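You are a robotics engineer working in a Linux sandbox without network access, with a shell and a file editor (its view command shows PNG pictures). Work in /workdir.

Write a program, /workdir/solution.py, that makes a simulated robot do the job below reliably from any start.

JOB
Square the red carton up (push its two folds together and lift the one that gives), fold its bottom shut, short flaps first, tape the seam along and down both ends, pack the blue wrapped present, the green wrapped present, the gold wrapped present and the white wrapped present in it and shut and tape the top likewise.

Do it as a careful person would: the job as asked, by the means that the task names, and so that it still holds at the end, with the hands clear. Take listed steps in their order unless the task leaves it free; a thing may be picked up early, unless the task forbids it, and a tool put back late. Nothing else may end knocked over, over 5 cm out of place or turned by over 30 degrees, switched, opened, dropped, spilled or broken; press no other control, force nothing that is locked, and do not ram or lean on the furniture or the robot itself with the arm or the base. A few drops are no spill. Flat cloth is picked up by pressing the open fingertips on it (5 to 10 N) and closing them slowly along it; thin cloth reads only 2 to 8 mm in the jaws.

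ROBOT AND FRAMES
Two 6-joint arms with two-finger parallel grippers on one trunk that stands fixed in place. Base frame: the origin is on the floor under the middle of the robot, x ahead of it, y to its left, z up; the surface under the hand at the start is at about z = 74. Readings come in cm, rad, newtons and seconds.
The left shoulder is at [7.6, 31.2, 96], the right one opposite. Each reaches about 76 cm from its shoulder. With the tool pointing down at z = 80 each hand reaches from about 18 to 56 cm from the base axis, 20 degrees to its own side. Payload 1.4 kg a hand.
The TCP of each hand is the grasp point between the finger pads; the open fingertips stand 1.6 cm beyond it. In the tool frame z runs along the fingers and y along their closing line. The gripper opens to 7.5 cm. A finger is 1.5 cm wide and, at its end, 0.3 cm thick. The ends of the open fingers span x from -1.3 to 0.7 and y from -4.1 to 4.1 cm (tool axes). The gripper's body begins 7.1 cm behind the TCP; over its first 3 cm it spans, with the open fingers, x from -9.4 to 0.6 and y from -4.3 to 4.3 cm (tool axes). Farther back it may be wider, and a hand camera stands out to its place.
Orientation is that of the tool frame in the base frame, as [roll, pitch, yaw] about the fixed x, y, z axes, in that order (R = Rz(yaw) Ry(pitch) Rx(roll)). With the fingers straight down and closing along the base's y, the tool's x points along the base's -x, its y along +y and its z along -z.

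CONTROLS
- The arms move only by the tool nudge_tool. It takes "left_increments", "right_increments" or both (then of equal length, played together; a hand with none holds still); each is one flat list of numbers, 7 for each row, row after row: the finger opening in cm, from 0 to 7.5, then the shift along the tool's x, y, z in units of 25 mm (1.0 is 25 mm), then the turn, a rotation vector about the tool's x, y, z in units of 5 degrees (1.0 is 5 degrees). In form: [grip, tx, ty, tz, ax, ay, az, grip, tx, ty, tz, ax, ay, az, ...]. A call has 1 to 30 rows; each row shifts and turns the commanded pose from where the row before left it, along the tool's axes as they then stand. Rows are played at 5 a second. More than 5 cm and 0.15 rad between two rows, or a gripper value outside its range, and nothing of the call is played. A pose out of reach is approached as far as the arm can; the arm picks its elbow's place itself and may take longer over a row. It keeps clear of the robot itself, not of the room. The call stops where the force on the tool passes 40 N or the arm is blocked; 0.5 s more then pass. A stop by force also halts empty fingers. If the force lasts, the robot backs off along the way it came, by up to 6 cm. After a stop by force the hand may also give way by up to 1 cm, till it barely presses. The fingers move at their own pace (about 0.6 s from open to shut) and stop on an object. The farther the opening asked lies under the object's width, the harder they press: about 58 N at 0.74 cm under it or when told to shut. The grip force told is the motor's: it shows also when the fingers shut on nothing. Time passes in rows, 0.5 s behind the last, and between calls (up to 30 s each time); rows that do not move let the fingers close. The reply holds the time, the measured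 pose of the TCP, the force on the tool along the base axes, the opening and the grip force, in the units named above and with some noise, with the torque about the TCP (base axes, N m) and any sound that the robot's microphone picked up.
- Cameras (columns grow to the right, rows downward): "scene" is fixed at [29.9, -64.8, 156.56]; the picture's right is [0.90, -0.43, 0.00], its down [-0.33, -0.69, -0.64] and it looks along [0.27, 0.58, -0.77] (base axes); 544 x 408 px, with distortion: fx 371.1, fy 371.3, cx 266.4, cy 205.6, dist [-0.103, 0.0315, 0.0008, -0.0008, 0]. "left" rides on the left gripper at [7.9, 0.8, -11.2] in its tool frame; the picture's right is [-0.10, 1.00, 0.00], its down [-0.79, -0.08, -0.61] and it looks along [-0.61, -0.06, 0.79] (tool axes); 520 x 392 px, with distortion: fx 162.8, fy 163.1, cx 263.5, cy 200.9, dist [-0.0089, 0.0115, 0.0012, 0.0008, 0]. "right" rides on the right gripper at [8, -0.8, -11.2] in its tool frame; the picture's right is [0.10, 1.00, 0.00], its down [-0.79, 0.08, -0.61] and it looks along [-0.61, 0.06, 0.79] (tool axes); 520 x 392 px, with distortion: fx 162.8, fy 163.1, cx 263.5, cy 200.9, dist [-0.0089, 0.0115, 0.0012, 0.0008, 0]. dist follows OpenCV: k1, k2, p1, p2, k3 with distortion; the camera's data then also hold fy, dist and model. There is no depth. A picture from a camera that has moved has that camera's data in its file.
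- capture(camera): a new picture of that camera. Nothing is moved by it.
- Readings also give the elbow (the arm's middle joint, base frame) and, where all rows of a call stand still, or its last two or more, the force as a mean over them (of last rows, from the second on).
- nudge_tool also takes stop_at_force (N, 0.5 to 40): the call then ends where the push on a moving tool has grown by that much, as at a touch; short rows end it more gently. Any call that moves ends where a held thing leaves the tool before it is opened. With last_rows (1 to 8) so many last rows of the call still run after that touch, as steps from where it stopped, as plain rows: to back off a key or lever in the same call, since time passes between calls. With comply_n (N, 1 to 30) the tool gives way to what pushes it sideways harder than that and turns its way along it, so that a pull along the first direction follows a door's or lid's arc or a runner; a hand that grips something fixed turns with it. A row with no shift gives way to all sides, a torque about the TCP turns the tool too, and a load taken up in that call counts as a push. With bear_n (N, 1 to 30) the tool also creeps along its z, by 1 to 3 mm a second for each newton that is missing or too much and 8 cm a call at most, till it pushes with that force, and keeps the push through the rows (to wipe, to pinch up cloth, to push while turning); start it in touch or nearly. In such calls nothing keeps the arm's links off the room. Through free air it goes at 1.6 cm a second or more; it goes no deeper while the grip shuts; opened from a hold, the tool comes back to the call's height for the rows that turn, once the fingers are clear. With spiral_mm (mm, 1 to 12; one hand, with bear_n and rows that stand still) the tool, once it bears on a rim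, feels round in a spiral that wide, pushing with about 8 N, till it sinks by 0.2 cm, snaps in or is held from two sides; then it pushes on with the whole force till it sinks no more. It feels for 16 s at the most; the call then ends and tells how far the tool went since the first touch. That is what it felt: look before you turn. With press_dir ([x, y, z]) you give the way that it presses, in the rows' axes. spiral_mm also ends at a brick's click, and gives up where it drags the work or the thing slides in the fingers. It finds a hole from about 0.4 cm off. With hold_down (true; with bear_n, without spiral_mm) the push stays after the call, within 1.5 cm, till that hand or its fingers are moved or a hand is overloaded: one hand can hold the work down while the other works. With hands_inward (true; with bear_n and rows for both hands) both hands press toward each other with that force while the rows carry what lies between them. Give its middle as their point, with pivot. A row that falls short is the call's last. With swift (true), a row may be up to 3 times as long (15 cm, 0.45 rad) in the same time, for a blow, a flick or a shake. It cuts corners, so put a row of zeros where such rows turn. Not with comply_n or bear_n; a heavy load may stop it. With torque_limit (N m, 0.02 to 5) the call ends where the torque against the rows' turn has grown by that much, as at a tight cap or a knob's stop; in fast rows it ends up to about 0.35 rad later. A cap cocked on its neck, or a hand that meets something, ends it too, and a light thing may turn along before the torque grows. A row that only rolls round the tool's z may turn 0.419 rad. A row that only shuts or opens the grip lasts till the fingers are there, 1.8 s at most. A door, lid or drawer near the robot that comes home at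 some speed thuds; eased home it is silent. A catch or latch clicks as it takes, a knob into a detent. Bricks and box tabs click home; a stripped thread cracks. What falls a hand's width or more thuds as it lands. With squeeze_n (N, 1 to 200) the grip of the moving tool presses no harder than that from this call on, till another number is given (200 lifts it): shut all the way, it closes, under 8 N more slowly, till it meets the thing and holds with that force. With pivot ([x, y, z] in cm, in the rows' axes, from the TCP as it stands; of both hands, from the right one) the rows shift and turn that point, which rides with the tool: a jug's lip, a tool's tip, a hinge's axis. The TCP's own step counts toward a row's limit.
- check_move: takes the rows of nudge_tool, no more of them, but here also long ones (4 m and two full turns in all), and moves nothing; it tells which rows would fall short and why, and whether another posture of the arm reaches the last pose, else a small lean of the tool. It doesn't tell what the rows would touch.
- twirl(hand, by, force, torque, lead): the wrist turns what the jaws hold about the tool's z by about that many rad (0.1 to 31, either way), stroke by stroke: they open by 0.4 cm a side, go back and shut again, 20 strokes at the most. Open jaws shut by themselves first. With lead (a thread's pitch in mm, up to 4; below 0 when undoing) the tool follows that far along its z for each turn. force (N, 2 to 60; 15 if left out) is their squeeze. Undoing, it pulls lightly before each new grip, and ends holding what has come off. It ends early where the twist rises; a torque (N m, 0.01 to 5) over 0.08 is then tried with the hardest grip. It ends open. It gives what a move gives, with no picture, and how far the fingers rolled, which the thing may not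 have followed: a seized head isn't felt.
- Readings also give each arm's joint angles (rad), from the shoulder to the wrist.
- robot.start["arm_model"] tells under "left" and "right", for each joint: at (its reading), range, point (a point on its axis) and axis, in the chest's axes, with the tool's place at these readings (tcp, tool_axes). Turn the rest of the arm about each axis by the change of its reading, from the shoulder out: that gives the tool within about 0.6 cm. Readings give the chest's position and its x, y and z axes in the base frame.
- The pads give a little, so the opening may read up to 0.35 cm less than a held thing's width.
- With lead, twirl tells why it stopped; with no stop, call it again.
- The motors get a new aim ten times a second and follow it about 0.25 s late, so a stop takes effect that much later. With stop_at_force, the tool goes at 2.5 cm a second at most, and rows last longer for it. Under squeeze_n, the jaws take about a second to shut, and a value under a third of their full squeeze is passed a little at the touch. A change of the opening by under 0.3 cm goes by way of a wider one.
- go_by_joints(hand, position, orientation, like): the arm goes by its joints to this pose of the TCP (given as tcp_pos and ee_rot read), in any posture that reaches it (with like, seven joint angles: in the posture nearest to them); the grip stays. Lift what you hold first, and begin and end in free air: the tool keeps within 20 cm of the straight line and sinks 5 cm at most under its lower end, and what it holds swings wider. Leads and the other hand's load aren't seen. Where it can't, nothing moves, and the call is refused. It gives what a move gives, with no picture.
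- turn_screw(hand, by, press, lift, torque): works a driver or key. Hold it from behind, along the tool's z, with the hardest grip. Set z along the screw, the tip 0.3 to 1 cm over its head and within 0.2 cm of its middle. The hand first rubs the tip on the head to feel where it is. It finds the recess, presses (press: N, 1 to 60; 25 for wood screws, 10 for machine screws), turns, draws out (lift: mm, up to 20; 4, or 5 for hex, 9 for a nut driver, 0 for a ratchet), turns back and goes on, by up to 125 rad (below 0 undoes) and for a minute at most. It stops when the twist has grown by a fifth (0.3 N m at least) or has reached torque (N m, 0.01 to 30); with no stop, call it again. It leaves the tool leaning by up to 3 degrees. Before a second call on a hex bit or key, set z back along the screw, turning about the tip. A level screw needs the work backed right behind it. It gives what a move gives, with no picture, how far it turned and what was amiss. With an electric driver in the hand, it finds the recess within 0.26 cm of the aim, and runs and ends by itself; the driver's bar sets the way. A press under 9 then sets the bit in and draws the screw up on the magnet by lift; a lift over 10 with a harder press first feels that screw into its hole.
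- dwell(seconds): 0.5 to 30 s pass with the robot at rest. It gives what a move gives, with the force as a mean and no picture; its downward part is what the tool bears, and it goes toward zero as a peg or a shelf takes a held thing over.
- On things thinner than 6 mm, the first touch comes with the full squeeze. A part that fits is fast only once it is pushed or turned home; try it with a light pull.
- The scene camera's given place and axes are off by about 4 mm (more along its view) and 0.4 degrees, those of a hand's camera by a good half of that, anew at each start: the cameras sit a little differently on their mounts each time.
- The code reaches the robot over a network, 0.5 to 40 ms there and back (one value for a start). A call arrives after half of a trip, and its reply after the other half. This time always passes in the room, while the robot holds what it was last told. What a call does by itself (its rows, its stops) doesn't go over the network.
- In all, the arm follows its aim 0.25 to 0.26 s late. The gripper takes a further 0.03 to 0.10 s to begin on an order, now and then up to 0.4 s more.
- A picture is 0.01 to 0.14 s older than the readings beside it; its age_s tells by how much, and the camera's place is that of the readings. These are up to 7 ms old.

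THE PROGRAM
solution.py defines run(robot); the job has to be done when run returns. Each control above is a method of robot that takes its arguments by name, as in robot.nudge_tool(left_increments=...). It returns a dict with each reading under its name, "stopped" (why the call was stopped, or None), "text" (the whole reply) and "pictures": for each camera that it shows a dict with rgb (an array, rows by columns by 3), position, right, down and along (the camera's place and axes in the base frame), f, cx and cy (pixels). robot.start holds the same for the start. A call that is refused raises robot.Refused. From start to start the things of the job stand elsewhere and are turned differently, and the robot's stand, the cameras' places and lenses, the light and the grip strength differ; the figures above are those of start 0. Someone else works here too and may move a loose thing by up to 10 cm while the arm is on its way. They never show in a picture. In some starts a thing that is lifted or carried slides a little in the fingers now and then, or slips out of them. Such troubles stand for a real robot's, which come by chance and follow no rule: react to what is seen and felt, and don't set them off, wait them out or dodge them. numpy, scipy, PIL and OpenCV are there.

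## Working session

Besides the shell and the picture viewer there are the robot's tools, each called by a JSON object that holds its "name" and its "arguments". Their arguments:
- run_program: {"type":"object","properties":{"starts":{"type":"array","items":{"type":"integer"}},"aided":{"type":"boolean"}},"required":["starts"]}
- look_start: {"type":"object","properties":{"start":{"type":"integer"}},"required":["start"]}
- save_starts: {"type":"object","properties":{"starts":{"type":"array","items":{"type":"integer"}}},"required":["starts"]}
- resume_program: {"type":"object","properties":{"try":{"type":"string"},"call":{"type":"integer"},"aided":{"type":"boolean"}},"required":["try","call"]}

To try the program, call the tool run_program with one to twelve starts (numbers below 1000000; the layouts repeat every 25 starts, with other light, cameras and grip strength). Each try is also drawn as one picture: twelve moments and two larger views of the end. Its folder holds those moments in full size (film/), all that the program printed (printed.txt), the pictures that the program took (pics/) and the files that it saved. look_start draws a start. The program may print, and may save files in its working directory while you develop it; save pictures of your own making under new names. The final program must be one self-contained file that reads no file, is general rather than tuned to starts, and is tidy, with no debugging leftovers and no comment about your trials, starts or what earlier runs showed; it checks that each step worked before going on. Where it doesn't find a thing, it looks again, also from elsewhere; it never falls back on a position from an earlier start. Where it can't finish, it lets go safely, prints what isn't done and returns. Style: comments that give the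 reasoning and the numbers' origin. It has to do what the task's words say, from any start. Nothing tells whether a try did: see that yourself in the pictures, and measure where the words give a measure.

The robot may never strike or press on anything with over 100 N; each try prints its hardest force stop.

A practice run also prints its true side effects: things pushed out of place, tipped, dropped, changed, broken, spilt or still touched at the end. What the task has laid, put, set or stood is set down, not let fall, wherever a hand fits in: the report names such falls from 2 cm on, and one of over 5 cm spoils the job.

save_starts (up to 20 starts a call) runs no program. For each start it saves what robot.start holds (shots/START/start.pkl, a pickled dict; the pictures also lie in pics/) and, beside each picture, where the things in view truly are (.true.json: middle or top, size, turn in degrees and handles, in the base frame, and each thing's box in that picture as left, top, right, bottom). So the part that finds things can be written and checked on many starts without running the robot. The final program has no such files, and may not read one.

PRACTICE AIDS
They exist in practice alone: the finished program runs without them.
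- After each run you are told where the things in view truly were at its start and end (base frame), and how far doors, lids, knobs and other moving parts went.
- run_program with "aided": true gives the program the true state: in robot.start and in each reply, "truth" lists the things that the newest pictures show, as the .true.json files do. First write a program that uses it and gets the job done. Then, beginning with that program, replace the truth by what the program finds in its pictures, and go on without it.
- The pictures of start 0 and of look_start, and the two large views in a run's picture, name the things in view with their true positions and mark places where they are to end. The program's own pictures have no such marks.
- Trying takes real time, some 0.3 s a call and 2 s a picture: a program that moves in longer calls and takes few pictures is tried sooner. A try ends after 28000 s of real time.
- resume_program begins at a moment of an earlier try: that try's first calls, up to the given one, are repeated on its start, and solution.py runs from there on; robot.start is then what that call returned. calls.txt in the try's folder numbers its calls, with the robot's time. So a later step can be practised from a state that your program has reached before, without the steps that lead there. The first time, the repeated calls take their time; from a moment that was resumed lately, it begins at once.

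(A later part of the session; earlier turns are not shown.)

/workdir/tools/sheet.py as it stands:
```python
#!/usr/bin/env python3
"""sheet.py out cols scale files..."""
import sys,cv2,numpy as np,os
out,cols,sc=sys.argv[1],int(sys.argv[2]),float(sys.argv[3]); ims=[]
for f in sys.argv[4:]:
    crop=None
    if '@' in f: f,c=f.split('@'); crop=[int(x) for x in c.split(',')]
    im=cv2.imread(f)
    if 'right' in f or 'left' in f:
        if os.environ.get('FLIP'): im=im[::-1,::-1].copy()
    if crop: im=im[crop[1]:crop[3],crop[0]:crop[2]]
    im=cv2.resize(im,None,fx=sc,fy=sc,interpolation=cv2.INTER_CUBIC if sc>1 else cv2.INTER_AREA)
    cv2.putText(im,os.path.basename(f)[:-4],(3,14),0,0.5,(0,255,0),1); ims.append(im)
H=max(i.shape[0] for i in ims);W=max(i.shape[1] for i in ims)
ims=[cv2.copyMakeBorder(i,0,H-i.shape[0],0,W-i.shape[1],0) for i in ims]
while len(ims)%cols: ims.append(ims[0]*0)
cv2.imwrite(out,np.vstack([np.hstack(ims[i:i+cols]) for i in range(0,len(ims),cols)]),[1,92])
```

```bash
cd /workdir; for r in $(ls -d runs/* | tail -3); do echo $r; cut -c1-190 $r/log.txt; done; FLIP=1 tools/sheet.py view/a.jpg 4 .9 $(for r in $(ls -d runs/* | tail -3); do ls $r/pics/*.png | grep -v scene | tail -4; done)
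```

```text
runs/041_start12
['carton', 'inside', 'left wall', 'left bottom flap', 'left top flap', 'front bottom flap', 'front top flap', 'back wall', 'back bottom flap', 'back top flap', 'right top flap']
11 l 40.3,-7.0,75.2 e -0.4,0.4,-0.1 F 1,-1,-1 g0.0 | r 40.6,-25.4,75.4 e -0.1,-0.1,0.1 F 0,-0,-2 g0.0 B 36.0,-20.7,74.2/33/0 
runs/041_start23
['carton', 'inside', 'back bottom flap', 'back wall', 'front bottom flap', 'left bottom flap', 'left wall', 'back top flap', 'front top flap', 'left top flap']
11 l 42.0,-8.0,75.8 e -0.2,0.2,0.5 F 1,-1,-3 g0.0 | r 42.1,-26.2,75.4 e -0.2,-0.1,0.1 F 0,-0,-2 g0.0 B 43.3,-9.2,74.2/-83/0 
runs/041_start5
['carton', 'inside', 'left top flap', 'left wall', 'front top flap', 'left bottom flap', 'front bottom flap', 'back top flap', 'back wall', 'right top flap', 'back bottom flap']
TROUBLE the left hand cannot reach [ 51. -18.  78.]
```

View /workdir/view/a.jpg

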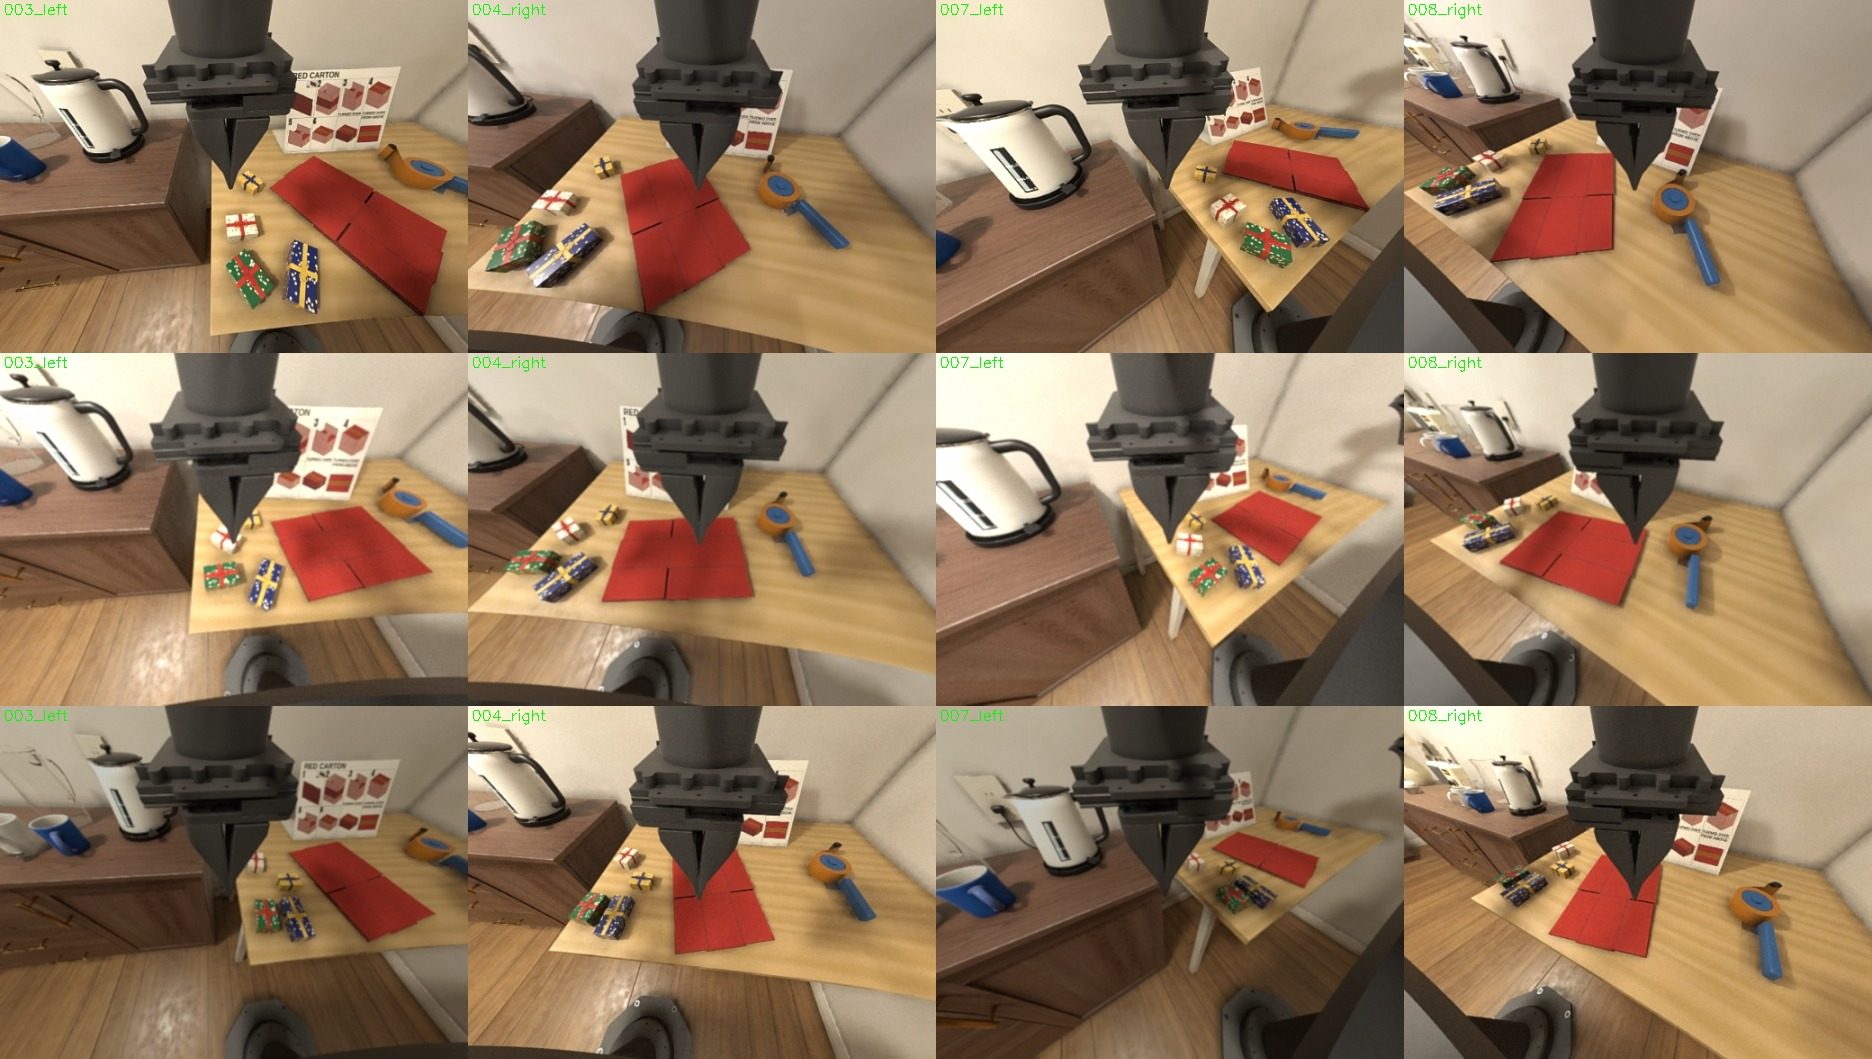

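```bash
cd /workdir; ls; ls src old tools; wc -l src/* old/*; cat src/a_geom.py
```

```text
old
pics
runs
shots
solution.py
src
start0
tools
view
old:
base0.py
e1.py
exp_tape.py
flaps.py
shut.py
sq.py
turn.py

src:
a_geom.py
b_arm.py
dev.py
exp.py

tools:
cam.py
dry.py
last.sh
lay.py
mk.sh
mont.py
off.py
rec.py
sheet.py
   96 src/a_geom.py
  264 src/b_arm.py
   55 src/dev.py
   20 src/exp.py
  162 old/base0.py
    7 old/e1.py
   91 old/exp_tape.py
   63 old/flaps.py
   40 old/shut.py
   34 old/sq.py
   30 old/turn.py
  862 total
import itertools
from collections import namedtuple

import cv2
import numpy as np
from scipy.optimize import least_squares
from scipy.spatial.transform import Rotation

# Lengths are in cm, forces in N, angles in degrees unless they are joint angles.
X, Y, Z = np.eye(3)
O = np.zeros(3)


class Trouble(Exception):
    """A step did not work."""


# ---------------------------------------------------------------- geometry
# The helpers take arrays of angles too, so that many poses are judged at once.

def col(v):
    return np.asarray(v, float)[..., None]


def norm(v):
    return np.linalg.norm(v, axis=-1)


def unit(v):
    return np.asarray(v, float) / col(norm(v))


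def cos(a):
    return np.cos(np.radians(a))


def sin(a):
    return np.sin(np.radians(a))


def az(a):
    """Level unit vector at this azimuth."""
    return X * col(cos(a)) + Y * col(sin(a))


def azimuth(v):
    return np.degrees(np.arctan2(v[..., 1], v[..., 0]))


def wrap(a, period=360):
    return (a + period / 2) % period - period / 2


def mix(a, b, t):
    return a + (b - a) * np.clip(t, 0, 1)


def rot(axis, angle):
    v = np.asarray(axis) * col(np.radians(angle))
    return Rotation.from_rotvec(v.reshape(-1, 3)).as_matrix().reshape(v.shape + (3,))


def rotvec(R):
    return Rotation.from_matrix(R).as_rotvec(degrees=True)


def frame(z, x):
    """Tool axes with the fingers along z and the flat side turned towards x."""
    z, x = np.broadcast_arrays(unit(z), x)
    x = unit(x - z * col((x * z).sum(-1)))
    return np.stack([x, np.cross(z, x), z], -1)


def aim(heading, dip, roll=0):
    """Tool axes: fingers towards heading and dipping, flat side and camera below."""
    f, c, s = az(heading), col(cos(dip)), col(sin(dip))
    z, x = f * c - Z * s, -f * s - Z * c
    return frame(z, x * col(cos(roll)) + np.cross(z, x) * col(sin(roll)))


def grid(*axes):
    return np.array(list(itertools.product(*axes)), float)


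class Box:
    def __init__(self, centre, yaw, size):
        self.centre, self.yaw, self.size = np.array(centre, float), yaw, np.array(size, float)
        self.axes = rot(Z, yaw)

    def distance(self, points):
        """Negative inside."""
        d = abs((points - self.centre) @ self.axes) - self.size / 2
        return norm(np.maximum(d, 0)) + np.minimum(d.max(-1), 0)

    def corners(self):
        return self.centre + grid(*[(-.5, .5)] * 3) * self.size @ self.axes.T
```

```bash
cd /workdir; cat src/b_arm.py
```

```text
# ---------------------------------------------------------------- the arms
# Link lengths and joint ranges are those of the robot's arm model.
BASE_X, BASE_Y, BASE_Z, SHOULDER, UPPER, FORE, CRANK, WRIST = 6, 30, 96, 2, 26.4, 24.5, 6, 7.4
TCP = np.array([4.4, 0, 16.63])          # from the wrist's centre, in tool axes
RANGE = np.array([[-2.58, 3.02], [-1.54, 2.06], [.03, 3.05], [-1.536, 1.536], [.035, 3.107], [-2.06, 2.06]])
STIFFNESS = np.array([80, 80, 80, 10, 10, 10]) * 100.0   # N cm/rad, from the give under load
FRICTION = np.array([60, 60, 60, 7, 7, 7.0])             # N cm
TIP = np.array([0, 0, 1.6])
CAMERA = np.array([8, 0, -11.2])
OPEN = 7.5

# Where the tool's working point shall be, the tool's axes, the opening, and the force to exert there.
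Aim = namedtuple('Aim', 'x R grip force', defaults=(None, None, O))


def inverse(side, p, R):
    """Joint angles for a TCP pose, and how far (rad) they are from their limits."""
    x, z = R[..., 0], R[..., 2]
    w = p - R @ TCP - [BASE_X, side * BASE_Y, BASE_Z]
    psi = azimuth(w)
    out, left = az(psi), az(psi + 90)
    yaw = np.arcsin(np.clip((z * left).sum(-1), -1, 1))
    dip = np.arctan2(-z[..., 2], (z * out).sum(-1))
    under = -col(np.sin(dip)) * out - col(np.cos(dip)) * Z
    roll = np.arctan2((np.cross(under, x) * z).sum(-1), (under * x).sum(-1))
    a, h = (w * out).sum(-1) - SHOULDER - WRIST * np.cos(dip), w[..., 2] + WRIST * np.sin(dip)
    span, fore = np.hypot(a, h), np.hypot(FORE, CRANK)
    bend = np.arccos(np.clip((span ** 2 - UPPER ** 2 - fore ** 2) / (2 * UPPER * fore), -1, 1))
    lean = np.arctan2(a, h) - np.arctan2(fore * np.sin(bend), UPPER + fore * np.cos(bend))
    elbow = bend + np.arctan2(CRANK, FORE)
    q = np.stack([-side * np.radians(psi), lean, elbow, dip - lean - elbow + np.pi / 2,
                  np.pi / 2 + side * yaw, -side * roll], -1)
    margin = np.minimum(q - RANGE[:, 0], RANGE[:, 1] - q).min(-1)
    return q, np.minimum(margin, (UPPER + fore - span) / 10)


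def forward(side, q):
    """TCP, tool axes, and a point on each joint's axis with that axis."""
    q = np.degrees(np.moveaxis(q, -1, 0))
    out, left = az(-side * q[0]), az(90 - side * q[0])

    def leaning(a):
        return out * col(sin(a)) + Z * col(cos(a))

    base = 0 * out + [BASE_X, side * BASE_Y, BASE_Z]
    shoulder = base + SHOULDER * out
    elbow = shoulder + UPPER * leaning(q[1])
    pitch = elbow + FORE * leaning(q[1] + q[2]) + CRANK * leaning(q[1] + q[2] - 90)
    ahead, over = leaning(q[1:4].sum(0)), leaning(q[1:4].sum(0) - 90)
    wrist = pitch + WRIST * ahead
    z = ahead * col(sin(q[4])) - side * left * col(cos(q[4]))
    R = frame(z, -over * col(cos(q[5])) + side * np.cross(z, over) * col(sin(q[5])))
    return (wrist + R @ TCP, R, np.stack([base, shoulder, elbow, pitch, wrist, wrist], -2),
            np.stack([0 * z - side * Z, left, left, left, side * over, -side * z], -2))


def hand_balls(gap):
    """The gripper as balls (x, y, z, radius) in tool axes."""
    h = gap / 2
    finger = [(.1, h + .15, 1.1, .55), (-.3, h + .4, -.6, 1), (-.6, h + 1, -3.6, 1.3), (-3.2, h + 1, -3.6, 1.3),
              (-6.5, h + 1.1, -6, 1.4), (-1, 2.7, -8.4, 1.8), (-7.8, 2.7, -8.4, 1.8)]
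    body = [(-4.4, 0, -10, 3.6), (-4.4, 0, -13.5, 3.6), (-4.4, 0, -17, 4), (3.5, 0, -12, 1.2), (8.6, 0, -11.8, 2)]
    return np.array([(x, s * y, z, r) for x, y, z, r in finger for s in (1, -1)] + body)


class Arm:
    def __init__(self, bot, name, side):
        self.bot, self.name, self.side = bot, name, side
        self.at = TIP                     # the working point, in tool axes
        self.load = (0, O)                # weight carried and its place, in tool axes
        self.held = np.zeros((0, 4))      # what is carried, as balls in tool axes
        self.grip = min(OPEN, self.gap())
        self.rest()

    def gap(self):
        return self.bot.state[self.name + '_finger_gap']

    def pose(self):
        state = self.bot.state
        return (np.array(state[self.name + '_tcp_pos'], float),
                Rotation.from_euler('xyz', state[self.name + '_ee_rot']).as_matrix())

    def rest(self):
        """At the start and after a stop the command is the measured pose."""
        self.command = self.p, self.R = self.pose()
        self.force = O

    def point(self):
        p, R = self.pose()
        return p + R @ self.at

    def aimed(self):
        return self.p + self.R @ self.at

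    def joints(self):
        return inverse(self.side, self.p, self.R)[0]

    def levers(self, q, at):
        p, R, points, axes = forward(self.side, q)
        return np.cross(axes, p + R @ at - points)

    def weight_torque(self, q):
        return self.levers(q, self.load[1]) @ Z * self.load[0]

    def pushing(self):
        """The force that the working point exerts, from how far the soft joints lag (good to 1 N)."""
        q = inverse(self.side, *self.pose())[0]
        torque = (inverse(self.side, *self.command)[0] - q) * STIFFNESS - self.weight_torque(q)
        return np.linalg.lstsq(self.levers(q, self.at) / col(FRICTION), torque / FRICTION, rcond=None)[0]

    def balls(self, q, gap):
        """Centres and radii of balls that cover the arm, the hand and what it holds."""
        p, R, points, axes = forward(self.side, q)
        hand = np.vstack([hand_balls(gap), self.held])
        shoulder, elbow, pitch, wrist = (points[..., i, :] for i in (1, 2, 3, 4))
        over = self.side * axes[..., 4, :]
        crank = 4.5 * unit(np.cross(pitch - elbow, axes[..., 2, :]))
        links = [(wrist + 5.8 * over, 4), (pitch, 4.6), (elbow, 5.5), (mix(shoulder, elbow, .6), 4.5)]
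        links += [(mix(elbow + crank, pitch, t), 4) for t in (.1, .33, .55, .78)]
        centres = np.concatenate([p[..., None, :] + hand[:, :3] @ np.swapaxes(R, -1, -2),
                                  np.stack([c for c, _ in links], -2)], -2)
        return centres, np.r_[hand[:, 3], [r for _, r in links]]

    def row(self, p, R, grip, force):
        """One row. The joints are springs, so the command leads the aim by what force and load bend them."""
        q, margin = inverse(self.side, p, R)
        if margin < -.06:
            raise Trouble('the %s hand cannot reach %s' % (self.name, p.round()))
        lead = (self.levers(q, self.at) @ force + self.weight_torque(q)) / STIFFNESS
        p1, R1 = forward(self.side, np.clip(q + lead, RANGE[:, 0] + .01, RANGE[:, 1] - .01))[:2]
        p0, R0 = self.command
        shift, turn = R0.T @ (p1 - p0), rotvec(R0.T @ R1)
        allowed = 1 / max(1, norm(shift) / 4.9, norm(turn) / 8.5)
        shift, turn = shift * allowed, turn * allowed
        self.command = p0 + R0 @ shift, R0 @ rot(turn, 1)
        self.p, self.R, self.grip, self.force = p, R, grip, force
        return [float(v) for v in (grip, *shift / 2.5, *turn / 5)]

    def move(self, x=None, R=None, grip=None, force=O, step=3., **options):
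        return self.bot.move({self: [Aim(x, R, grip, force)]}, step, **options)

    def shift(self, by, **options):
        return self.move(self.aimed() + by, **options)


class Bot:
    """Both arms, and the things that they have to keep clear of."""

    def __init__(self, robot):
        self.robot, self.state = robot, robot.start
        self.left, self.right = Arm(self, 'left', 1), Arm(self, 'right', -1)
        self.table = 74.
        self.things = {}
        self.random = np.random.default_rng(0)

    def other(self, arm):
        return self.right if arm is self.left else self.left

    def play(self, steps, **options):
        """Plays (TCP, axes, opening, force) steps. Tells whether they ran to their end."""
        for k in range(0, len(next(iter(steps.values()))), 30):
            rows = {arm.name + '_increments': [v for step in own[k:k + 30] for v in arm.row(*step)]
                    for arm, own in steps.items()}
            self.state = self.robot.nudge_tool(**rows, **options)
            if self.state['stopped'] or 'out of reach' in self.state['text']:
                self.left.rest()
                self.right.rest()
                return False
        return True

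    def move(self, aims, step=3., **options):
        """Straight lines through the aims, with the hands in time; step is the way per row."""
        steps = {arm: [(arm.p, arm.R, arm.grip, arm.force)] for arm in aims}
        for leg in zip(*aims.values()):
            ends, count = [], 1
            for arm, goal in zip(aims, leg):
                p0, R0, grip0, force0 = steps[arm][-1]
                x0 = p0 + R0 @ arm.at
                x, R, grip, force = (old if new is None else new
                                     for old, new in zip((x0, R0, grip0, force0), Aim(*goal)))
                turn = rotvec(R0.T @ R)
                count = max(count, norm(x - x0) / step, norm(x - R @ arm.at - p0) / step,
                            norm(turn) / min(7, 3.5 * step), norm(force - force0) / (2.5 * step))
                ends.append((arm, x0, x, R0, turn, grip, force0, force))
            for t in np.linspace(0, 1, int(np.ceil(count)) + 1)[1:]:
                for arm, x0, x, R0, turn, grip, force0, force in ends:
                    R = R0 @ rot(turn, t)
                    steps[arm].append((mix(x0, x, t) - R @ arm.at, R, grip, mix(force0, force, t)))
        return self.play({arm: own[1:] for arm, own in steps.items()}, **options)

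    def clearance(self, arm, q, gap, ignore=()):
        """The least distance of the arm from the table, the things and the other arm."""
        centres, radii = arm.balls(q, gap)
        free = centres[..., 2] - self.table
        for name, box in self.things.items():
            if name not in ignore:
                free = np.minimum(free, box.distance(centres))
        if 'arm' not in ignore:
            other = self.other(arm)
            for centre, radius in zip(*other.balls(other.joints(), other.grip)):
                free = np.minimum(free, norm(centres - centre) - radius)
        return (free - radii).min(-1)

    def route(self, arm, goal, gap):
        """Joint angles of a free way: the straight one, else the shortest by way of one or two other postures."""
        start = arm.joints()
        ends = self.clearance(arm, np.array([start, goal]), gap)
        t = np.linspace(0, 1, 17)[:, None]

        def slack(a, b):
            # 3 cm cover the lag of the moving arm; close to its ends the way may be as tight as they are.
            q = a[..., None, :] + (b - a)[..., None, :] * t
            wanted = np.minimum(ends[0] - .3 + 6 * norm(q - start), ends[1] - .3 + 6 * norm(q - goal))
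            return (self.clearance(arm, q, gap) - np.minimum(3, wanted)).min(-1)

        if slack(start, goal) >= 0:
            return [start, goal]
        for spread in (.25, .45, .7):
            via = mix(start, goal, self.random.random((400, 1))) + self.random.normal(0, spread, (400, 6))
            via = via[((via > RANGE[:, 0] + [0, 0, .5, .1, .1, .1]) & (via < RANGE[:, 1] - [0, 0, .5, .1, .1, .1])).all(1)]
            via = via[self.clearance(arm, via, gap) > 3]
            first, last = via[slack(start, via) >= 0], via[slack(via, goal) >= 0]
            pairs = [(a, b) for a in first for b in last]
            pairs.sort(key=lambda ab: norm(ab[0] - start) + 1.2 * norm(ab[1] - ab[0]) + norm(goal - ab[1]))
            for a, b in pairs[:60]:
                if slack(a, b) >= 0:
                    return [start, a, b, goal]
        raise Trouble('no free way for the %s hand' % arm.name)

    def travel(self, arm, x, R, grip=None):
        """Takes the working point to x through free air."""
        grip = arm.grip if grip is None else grip
        goal, margin = inverse(arm.side, x - R @ arm.at, R)
        if margin < 0:
            raise Trouble('the %s hand cannot reach %s' % (arm.name, np.round(x)))
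        for _ in range(2):
            way = self.route(arm, goal, max(grip, arm.gap()))
            steps = []
            for a, b in zip(way, way[1:]):
                p, R = forward(arm.side, mix(a, b, col(np.linspace(0, 1, 11))))[:2]
                count = 10 * max(norm(np.diff(p, axis=0)).max() / 3.8, abs(b - a)[3:].sum() / 1.6,
                                 norm(rotvec(R[1:] @ np.swapaxes(R[:-1], 1, 2))).max() / 7.3)
                steps += [(*forward(arm.side, mix(a, b, t))[:2], grip, O)
                          for t in np.linspace(0, 1, int(count) + 2)[1:]]
            if self.play({arm: steps}):
                return
        raise Trouble('the %s hand was stopped on its way' % arm.name)

    def choose(self, arm, options, poses, gap, ignore=(), cost=0, room=2.):
        """The option whose poses keep best away from the joints' limits and from obstacles.

        poses(option) lists working points and axes; it is also called with all options at once.
        """
        score = np.full(len(options), .3)
        for x, R, *_ in poses(options.T):
            q, margin = inverse(arm.side, x - R @ arm.at, R)
            score = np.minimum(score, margin)
            alive = score > -.05
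            if alive.any():
                score[alive] = np.minimum(score[alive], .3 * self.clearance(arm, q[alive], gap, ignore) / room)
        best = np.argmax(score - cost)
        return options[best], score[best]
```

```bash
cd /workdir; cat src/dev.py; cat src/exp.py; cat tools/mk.sh; cat tools/last.sh; cat tools/cam.py; cat tools/off.py
```

```text
# ---- development only
import pickle, os
np.set_printoptions(precision=2, suppress=True, linewidth=170)
LOG=open('log.txt','w') if __name__!='offline' else None
def log(*a): print(*a,file=LOG,flush=True)
def f1(v,d=1): return ','.join('%.*f'%(d,x) for x in v)
QUIET=[True]
class Tap:
    def __init__(s,r): s.r=r; s.start=r.start; s.Refused=r.Refused; s.n=0; s.rec=[]; s.bot=None; s.last=r.start; s.saved={}
    def __getattr__(s,k):
        def call(**kw):
            r=getattr(s.r,k)(**kw); s.n+=1; s.last={**s.last,**r}; b=s.bot
            s.rec.append({**{k:v for k,v in s.last.items() if k!='pictures'},'what':k,'n':s.n,'arms':{a.name:{k:v for k,v in a.__dict__.items() if k!='bot'} for a in (b.left,b.right)},'things':{n:(t.centre,t.yaw,t.size) for n,t in b.things.items()}})
            extra=[l[:130] for l in r['text'].split('\n') if l and not l.startswith(('time_s','left_','right_','chest','taken','stops so')) and 'allow a turn' not in l]
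            if extra: log('   !!',s.n,extra)
            if k=='nudge_tool' and not QUIET[0]:
                b.state=r
                log(s.n,' | '.join('%s %s e %s F %s g%.1f'%(a.name[0],f1(a.point()),f1(a.point()-a.aimed()),f1(a.pushing(),0),a.gap()) for a in (b.left,b.right) if a.name+'_increments' in kw),state(b) if QUIET[0] is not None else '')
            return r
        return call
    def dump(s): pickle.dump(s.rec,open('rec.pkl','wb'))
def parts(b): return {t['name'][4:].replace('carton ',''):t for t in b.robot.last.get('truth',[]) if 'red carton' in t['name']}
def state(b):
    T=parts(b); c=T.get('carton')
    return 'B %s %s'%('%s/%.0f/%.0f'%(f1(c['centre']),c['yaw'],c['tilt']) if c else None,' '.join('%s%.0f'%(''.join(w[0] for w in k.split()[:2]),t['now']) for k,t in sorted(T.items()) if 'now' in t and abs(t['now'])>2.5 and k not in('back wall','right wall')))
def note(b,*a): log(b.robot.n,*a,state(b))
def truth(b,name): return [t for t in b.robot.last.get('truth',[]) if t['name']==name]
def shot(b,c): return b.robot.capture(camera=c)['pictures'][c]
def true_things(b):
    for t in b.robot.last.get('truth',[]):
        if t['name']=='wrapped present': b.things['present%.1f'%t['size'][0]]=Box(t['centre'],t['yaw'],t['size'])
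        if 'leaflet' in t['name']: b.things['leaflet']=Box(t['centre'],t['yaw'],t['size'])
def where(b):
    T=parts(b); f,k=np.array(T['carton']['centre']),np.array(T['back wall']['centre'])
    return (f+k)/2+5.05*Z,wrap(T['carton']['yaw']+20,180)-20
def begin(robot,cls=Bot,run=None,n=0):
    tap=Tap(robot); b=cls(tap); tap.bot=b; tap.n=n
    if os.getcwd()=='/tmp/dry': robot.bot=b
    if run:
        import glob; x=[x for x in pickle.load(open(glob.glob('/workdir/runs/%s*/rec.pkl'%run)[0],'rb')) if x['n']==n][0]
        for a in (b.left,b.right):
            d=x['arms'][a.name]
            if 'cmd' in d: a.command=d['cmd']; a.p,a.R,a.grip=d['p'],d['R'],d['grip']
            else: a.__dict__.update(d)
        for k,v in x.get('things',{}).items(): b.things[k]=Box(*v)
    return b
def run(robot):
    b=begin(robot,Bot,*RESUME)
    try: experiment(b)
    except Trouble as e:
        log('TROUBLE',e); shot(b,'scene')
        if os.getcwd()=='/tmp/dry': raise
    finally: b.robot.dump()
RESUME=(None,0)
def experiment(b):
    A,B=b.right,b.left; A.at=B.at=TIP
    b.move({A:[Aim(np.array([32,-24,102]),aim(0,88),0)],B:[Aim(np.array([32,20,102]),aim(0,88),0)]})
    T={}
    for c in ('scene','left','right'): shot(b,c); T.update(parts(b))
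    b.move({A:[Aim(np.array([34,-42,100]),aim(20,80),0)],B:[Aim(np.array([34,36,100]),aim(-25,80),0)]})
    for c in ('scene','left','right'): shot(b,c); T.update(parts(b))
    log(list(T))
    if 'carton' in T: c=T['carton']; e=az(c['yaw']); C=np.array(c['centre'])+8*e; y0=c['yaw']
    else: return
    C[2]=75.3; d=az(-90) ; P={B:C-9*d-2*X,A:C+9*d-2*X}; R={B:aim(-55,68),A:aim(30,78)}
    for a in (A,B): b.travel(a,P[a]+3*Z,R[a])
    QUIET[0]=False
    b.move({a:[Aim(P[a],force=-1*Z)] for a in P},1); b.move({a:[Aim(force=-4*Z)] for a in P},1)
    for t in (-5,-10,-15,-20):
        b.move({a:[Aim(C+rot(Z,t)@(P[a]-C),force=-4*Z)] for a in P},.5)
    for t in (2,4):
        b.move({a:[Aim(C+rot(Z,-20)@(P[a]-C)-t*X,force=-4*Z)] for a in P},.5)
    shot(b,'scene')
cd /workdir; cat src/[a-z]_*.py src/dev.py src/exp.py > solution.py; tools/dry.py $1; grep -E 'pick' /tmp/dry/log.txt
#!/bin/bash
# last.sh ncols scale npics
cd /workdir; R=$(ls -d runs/*|tail -1); cut -c1-220 $R/log.txt | grep -v ' shot '
[ -n "$3" ] && FLIP=1 tools/sheet.py view/a.jpg $1 $2 $(ls $R/pics/*.png | tail -$3)
import numpy as np,cv2,json
def load(f):
    f=f[:-4] if f.endswith('.png') else f
    c=json.load(open(f+'.json')); c={k:(np.array(v) if isinstance(v,list) else v) for k,v in c.items()}
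    c['rgb']=cv2.imread(f+'.png')[:,:,::-1]; return c
def proj(c,P):
    d=np.asarray(P,float)-c['position']; z=d@c['along']; z=np.where(z>1e-3,z,1e-3); x=d@c['right']/z; y=d@c['down']/z
    k1,k2,p1,p2,k3=c['dist']; r=np.minimum(x*x+y*y,6); f=1+r*(k1+r*(k2+r*k3))
    return np.stack([c['cx']+c['f']*(x*f+2*p1*x*y+p2*(r+2*x*x)),c['cy']+c['fy']*(y*f+p1*(r+2*y*y)+2*p2*x*y)],-1)
def ray(c,uv):
    K=np.array([[c['f'],0,c['cx']],[0,c['fy'],c['cy']],[0,0,1]])
    n=cv2.undistortPoints(np.array(uv,float).reshape(-1,1,2),K,np.array(c['dist'],float)).reshape(-1,2)
    return n[:,:1]*c['right']+n[:,1:]*c['down']+c['along']
def onz(c,uv,z):
    d=ray(c,uv); return c['position']+d*((z-c['position'][2])/d[:,2:])
def ortho(c,z,x0,x1,y0,y1,s=20,grid=2):
    X,Y=np.meshgrid(x1-np.arange(int((x1-x0)*s))/s,y1-np.arange(int((y1-y0)*s))/s,indexing='ij')
    uv=proj(c,np.stack([X,Y,X*0+z],-1)).astype(np.float32)
    im=cv2.remap(np.ascontiguousarray(c['rgb'][:,:,::-1]),uv[...,0],uv[...,1],cv2.INTER_CUBIC)
    im=(255*(im/255.)**0.7).astype(np.uint8)
    if grid:
        for x in range(int(np.ceil(x0/grid)*grid),int(x1),grid):
            cv2.putText(im,str(x),(0,int((x1-x)*s)+4),0,0.4,(0,255,255),1)
            for y in range(int(np.ceil(y0/grid)*grid),int(y1),grid): cv2.circle(im,(int((y1-y)*s),int((x1-x)*s)),1,(0,255,255),-1)
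        for y in range(int(np.ceil(y0/grid)*grid),int(y1),grid): cv2.putText(im,str(y),(int((y1-y)*s)-12,12),0,0.4,(0,255,255),1)
    return im
import sys,glob; sys.path.insert(0,'/workdir/tools')
G={'__name__':'offline'}
for f in sorted(glob.glob('/workdir/src/[a-z]_*.py'))+['/workdir/src/dev.py']: exec(compile(open(f).read(),f,'exec'),G)
globals().update({k:v for k,v in G.items() if not k.startswith('__')})
```

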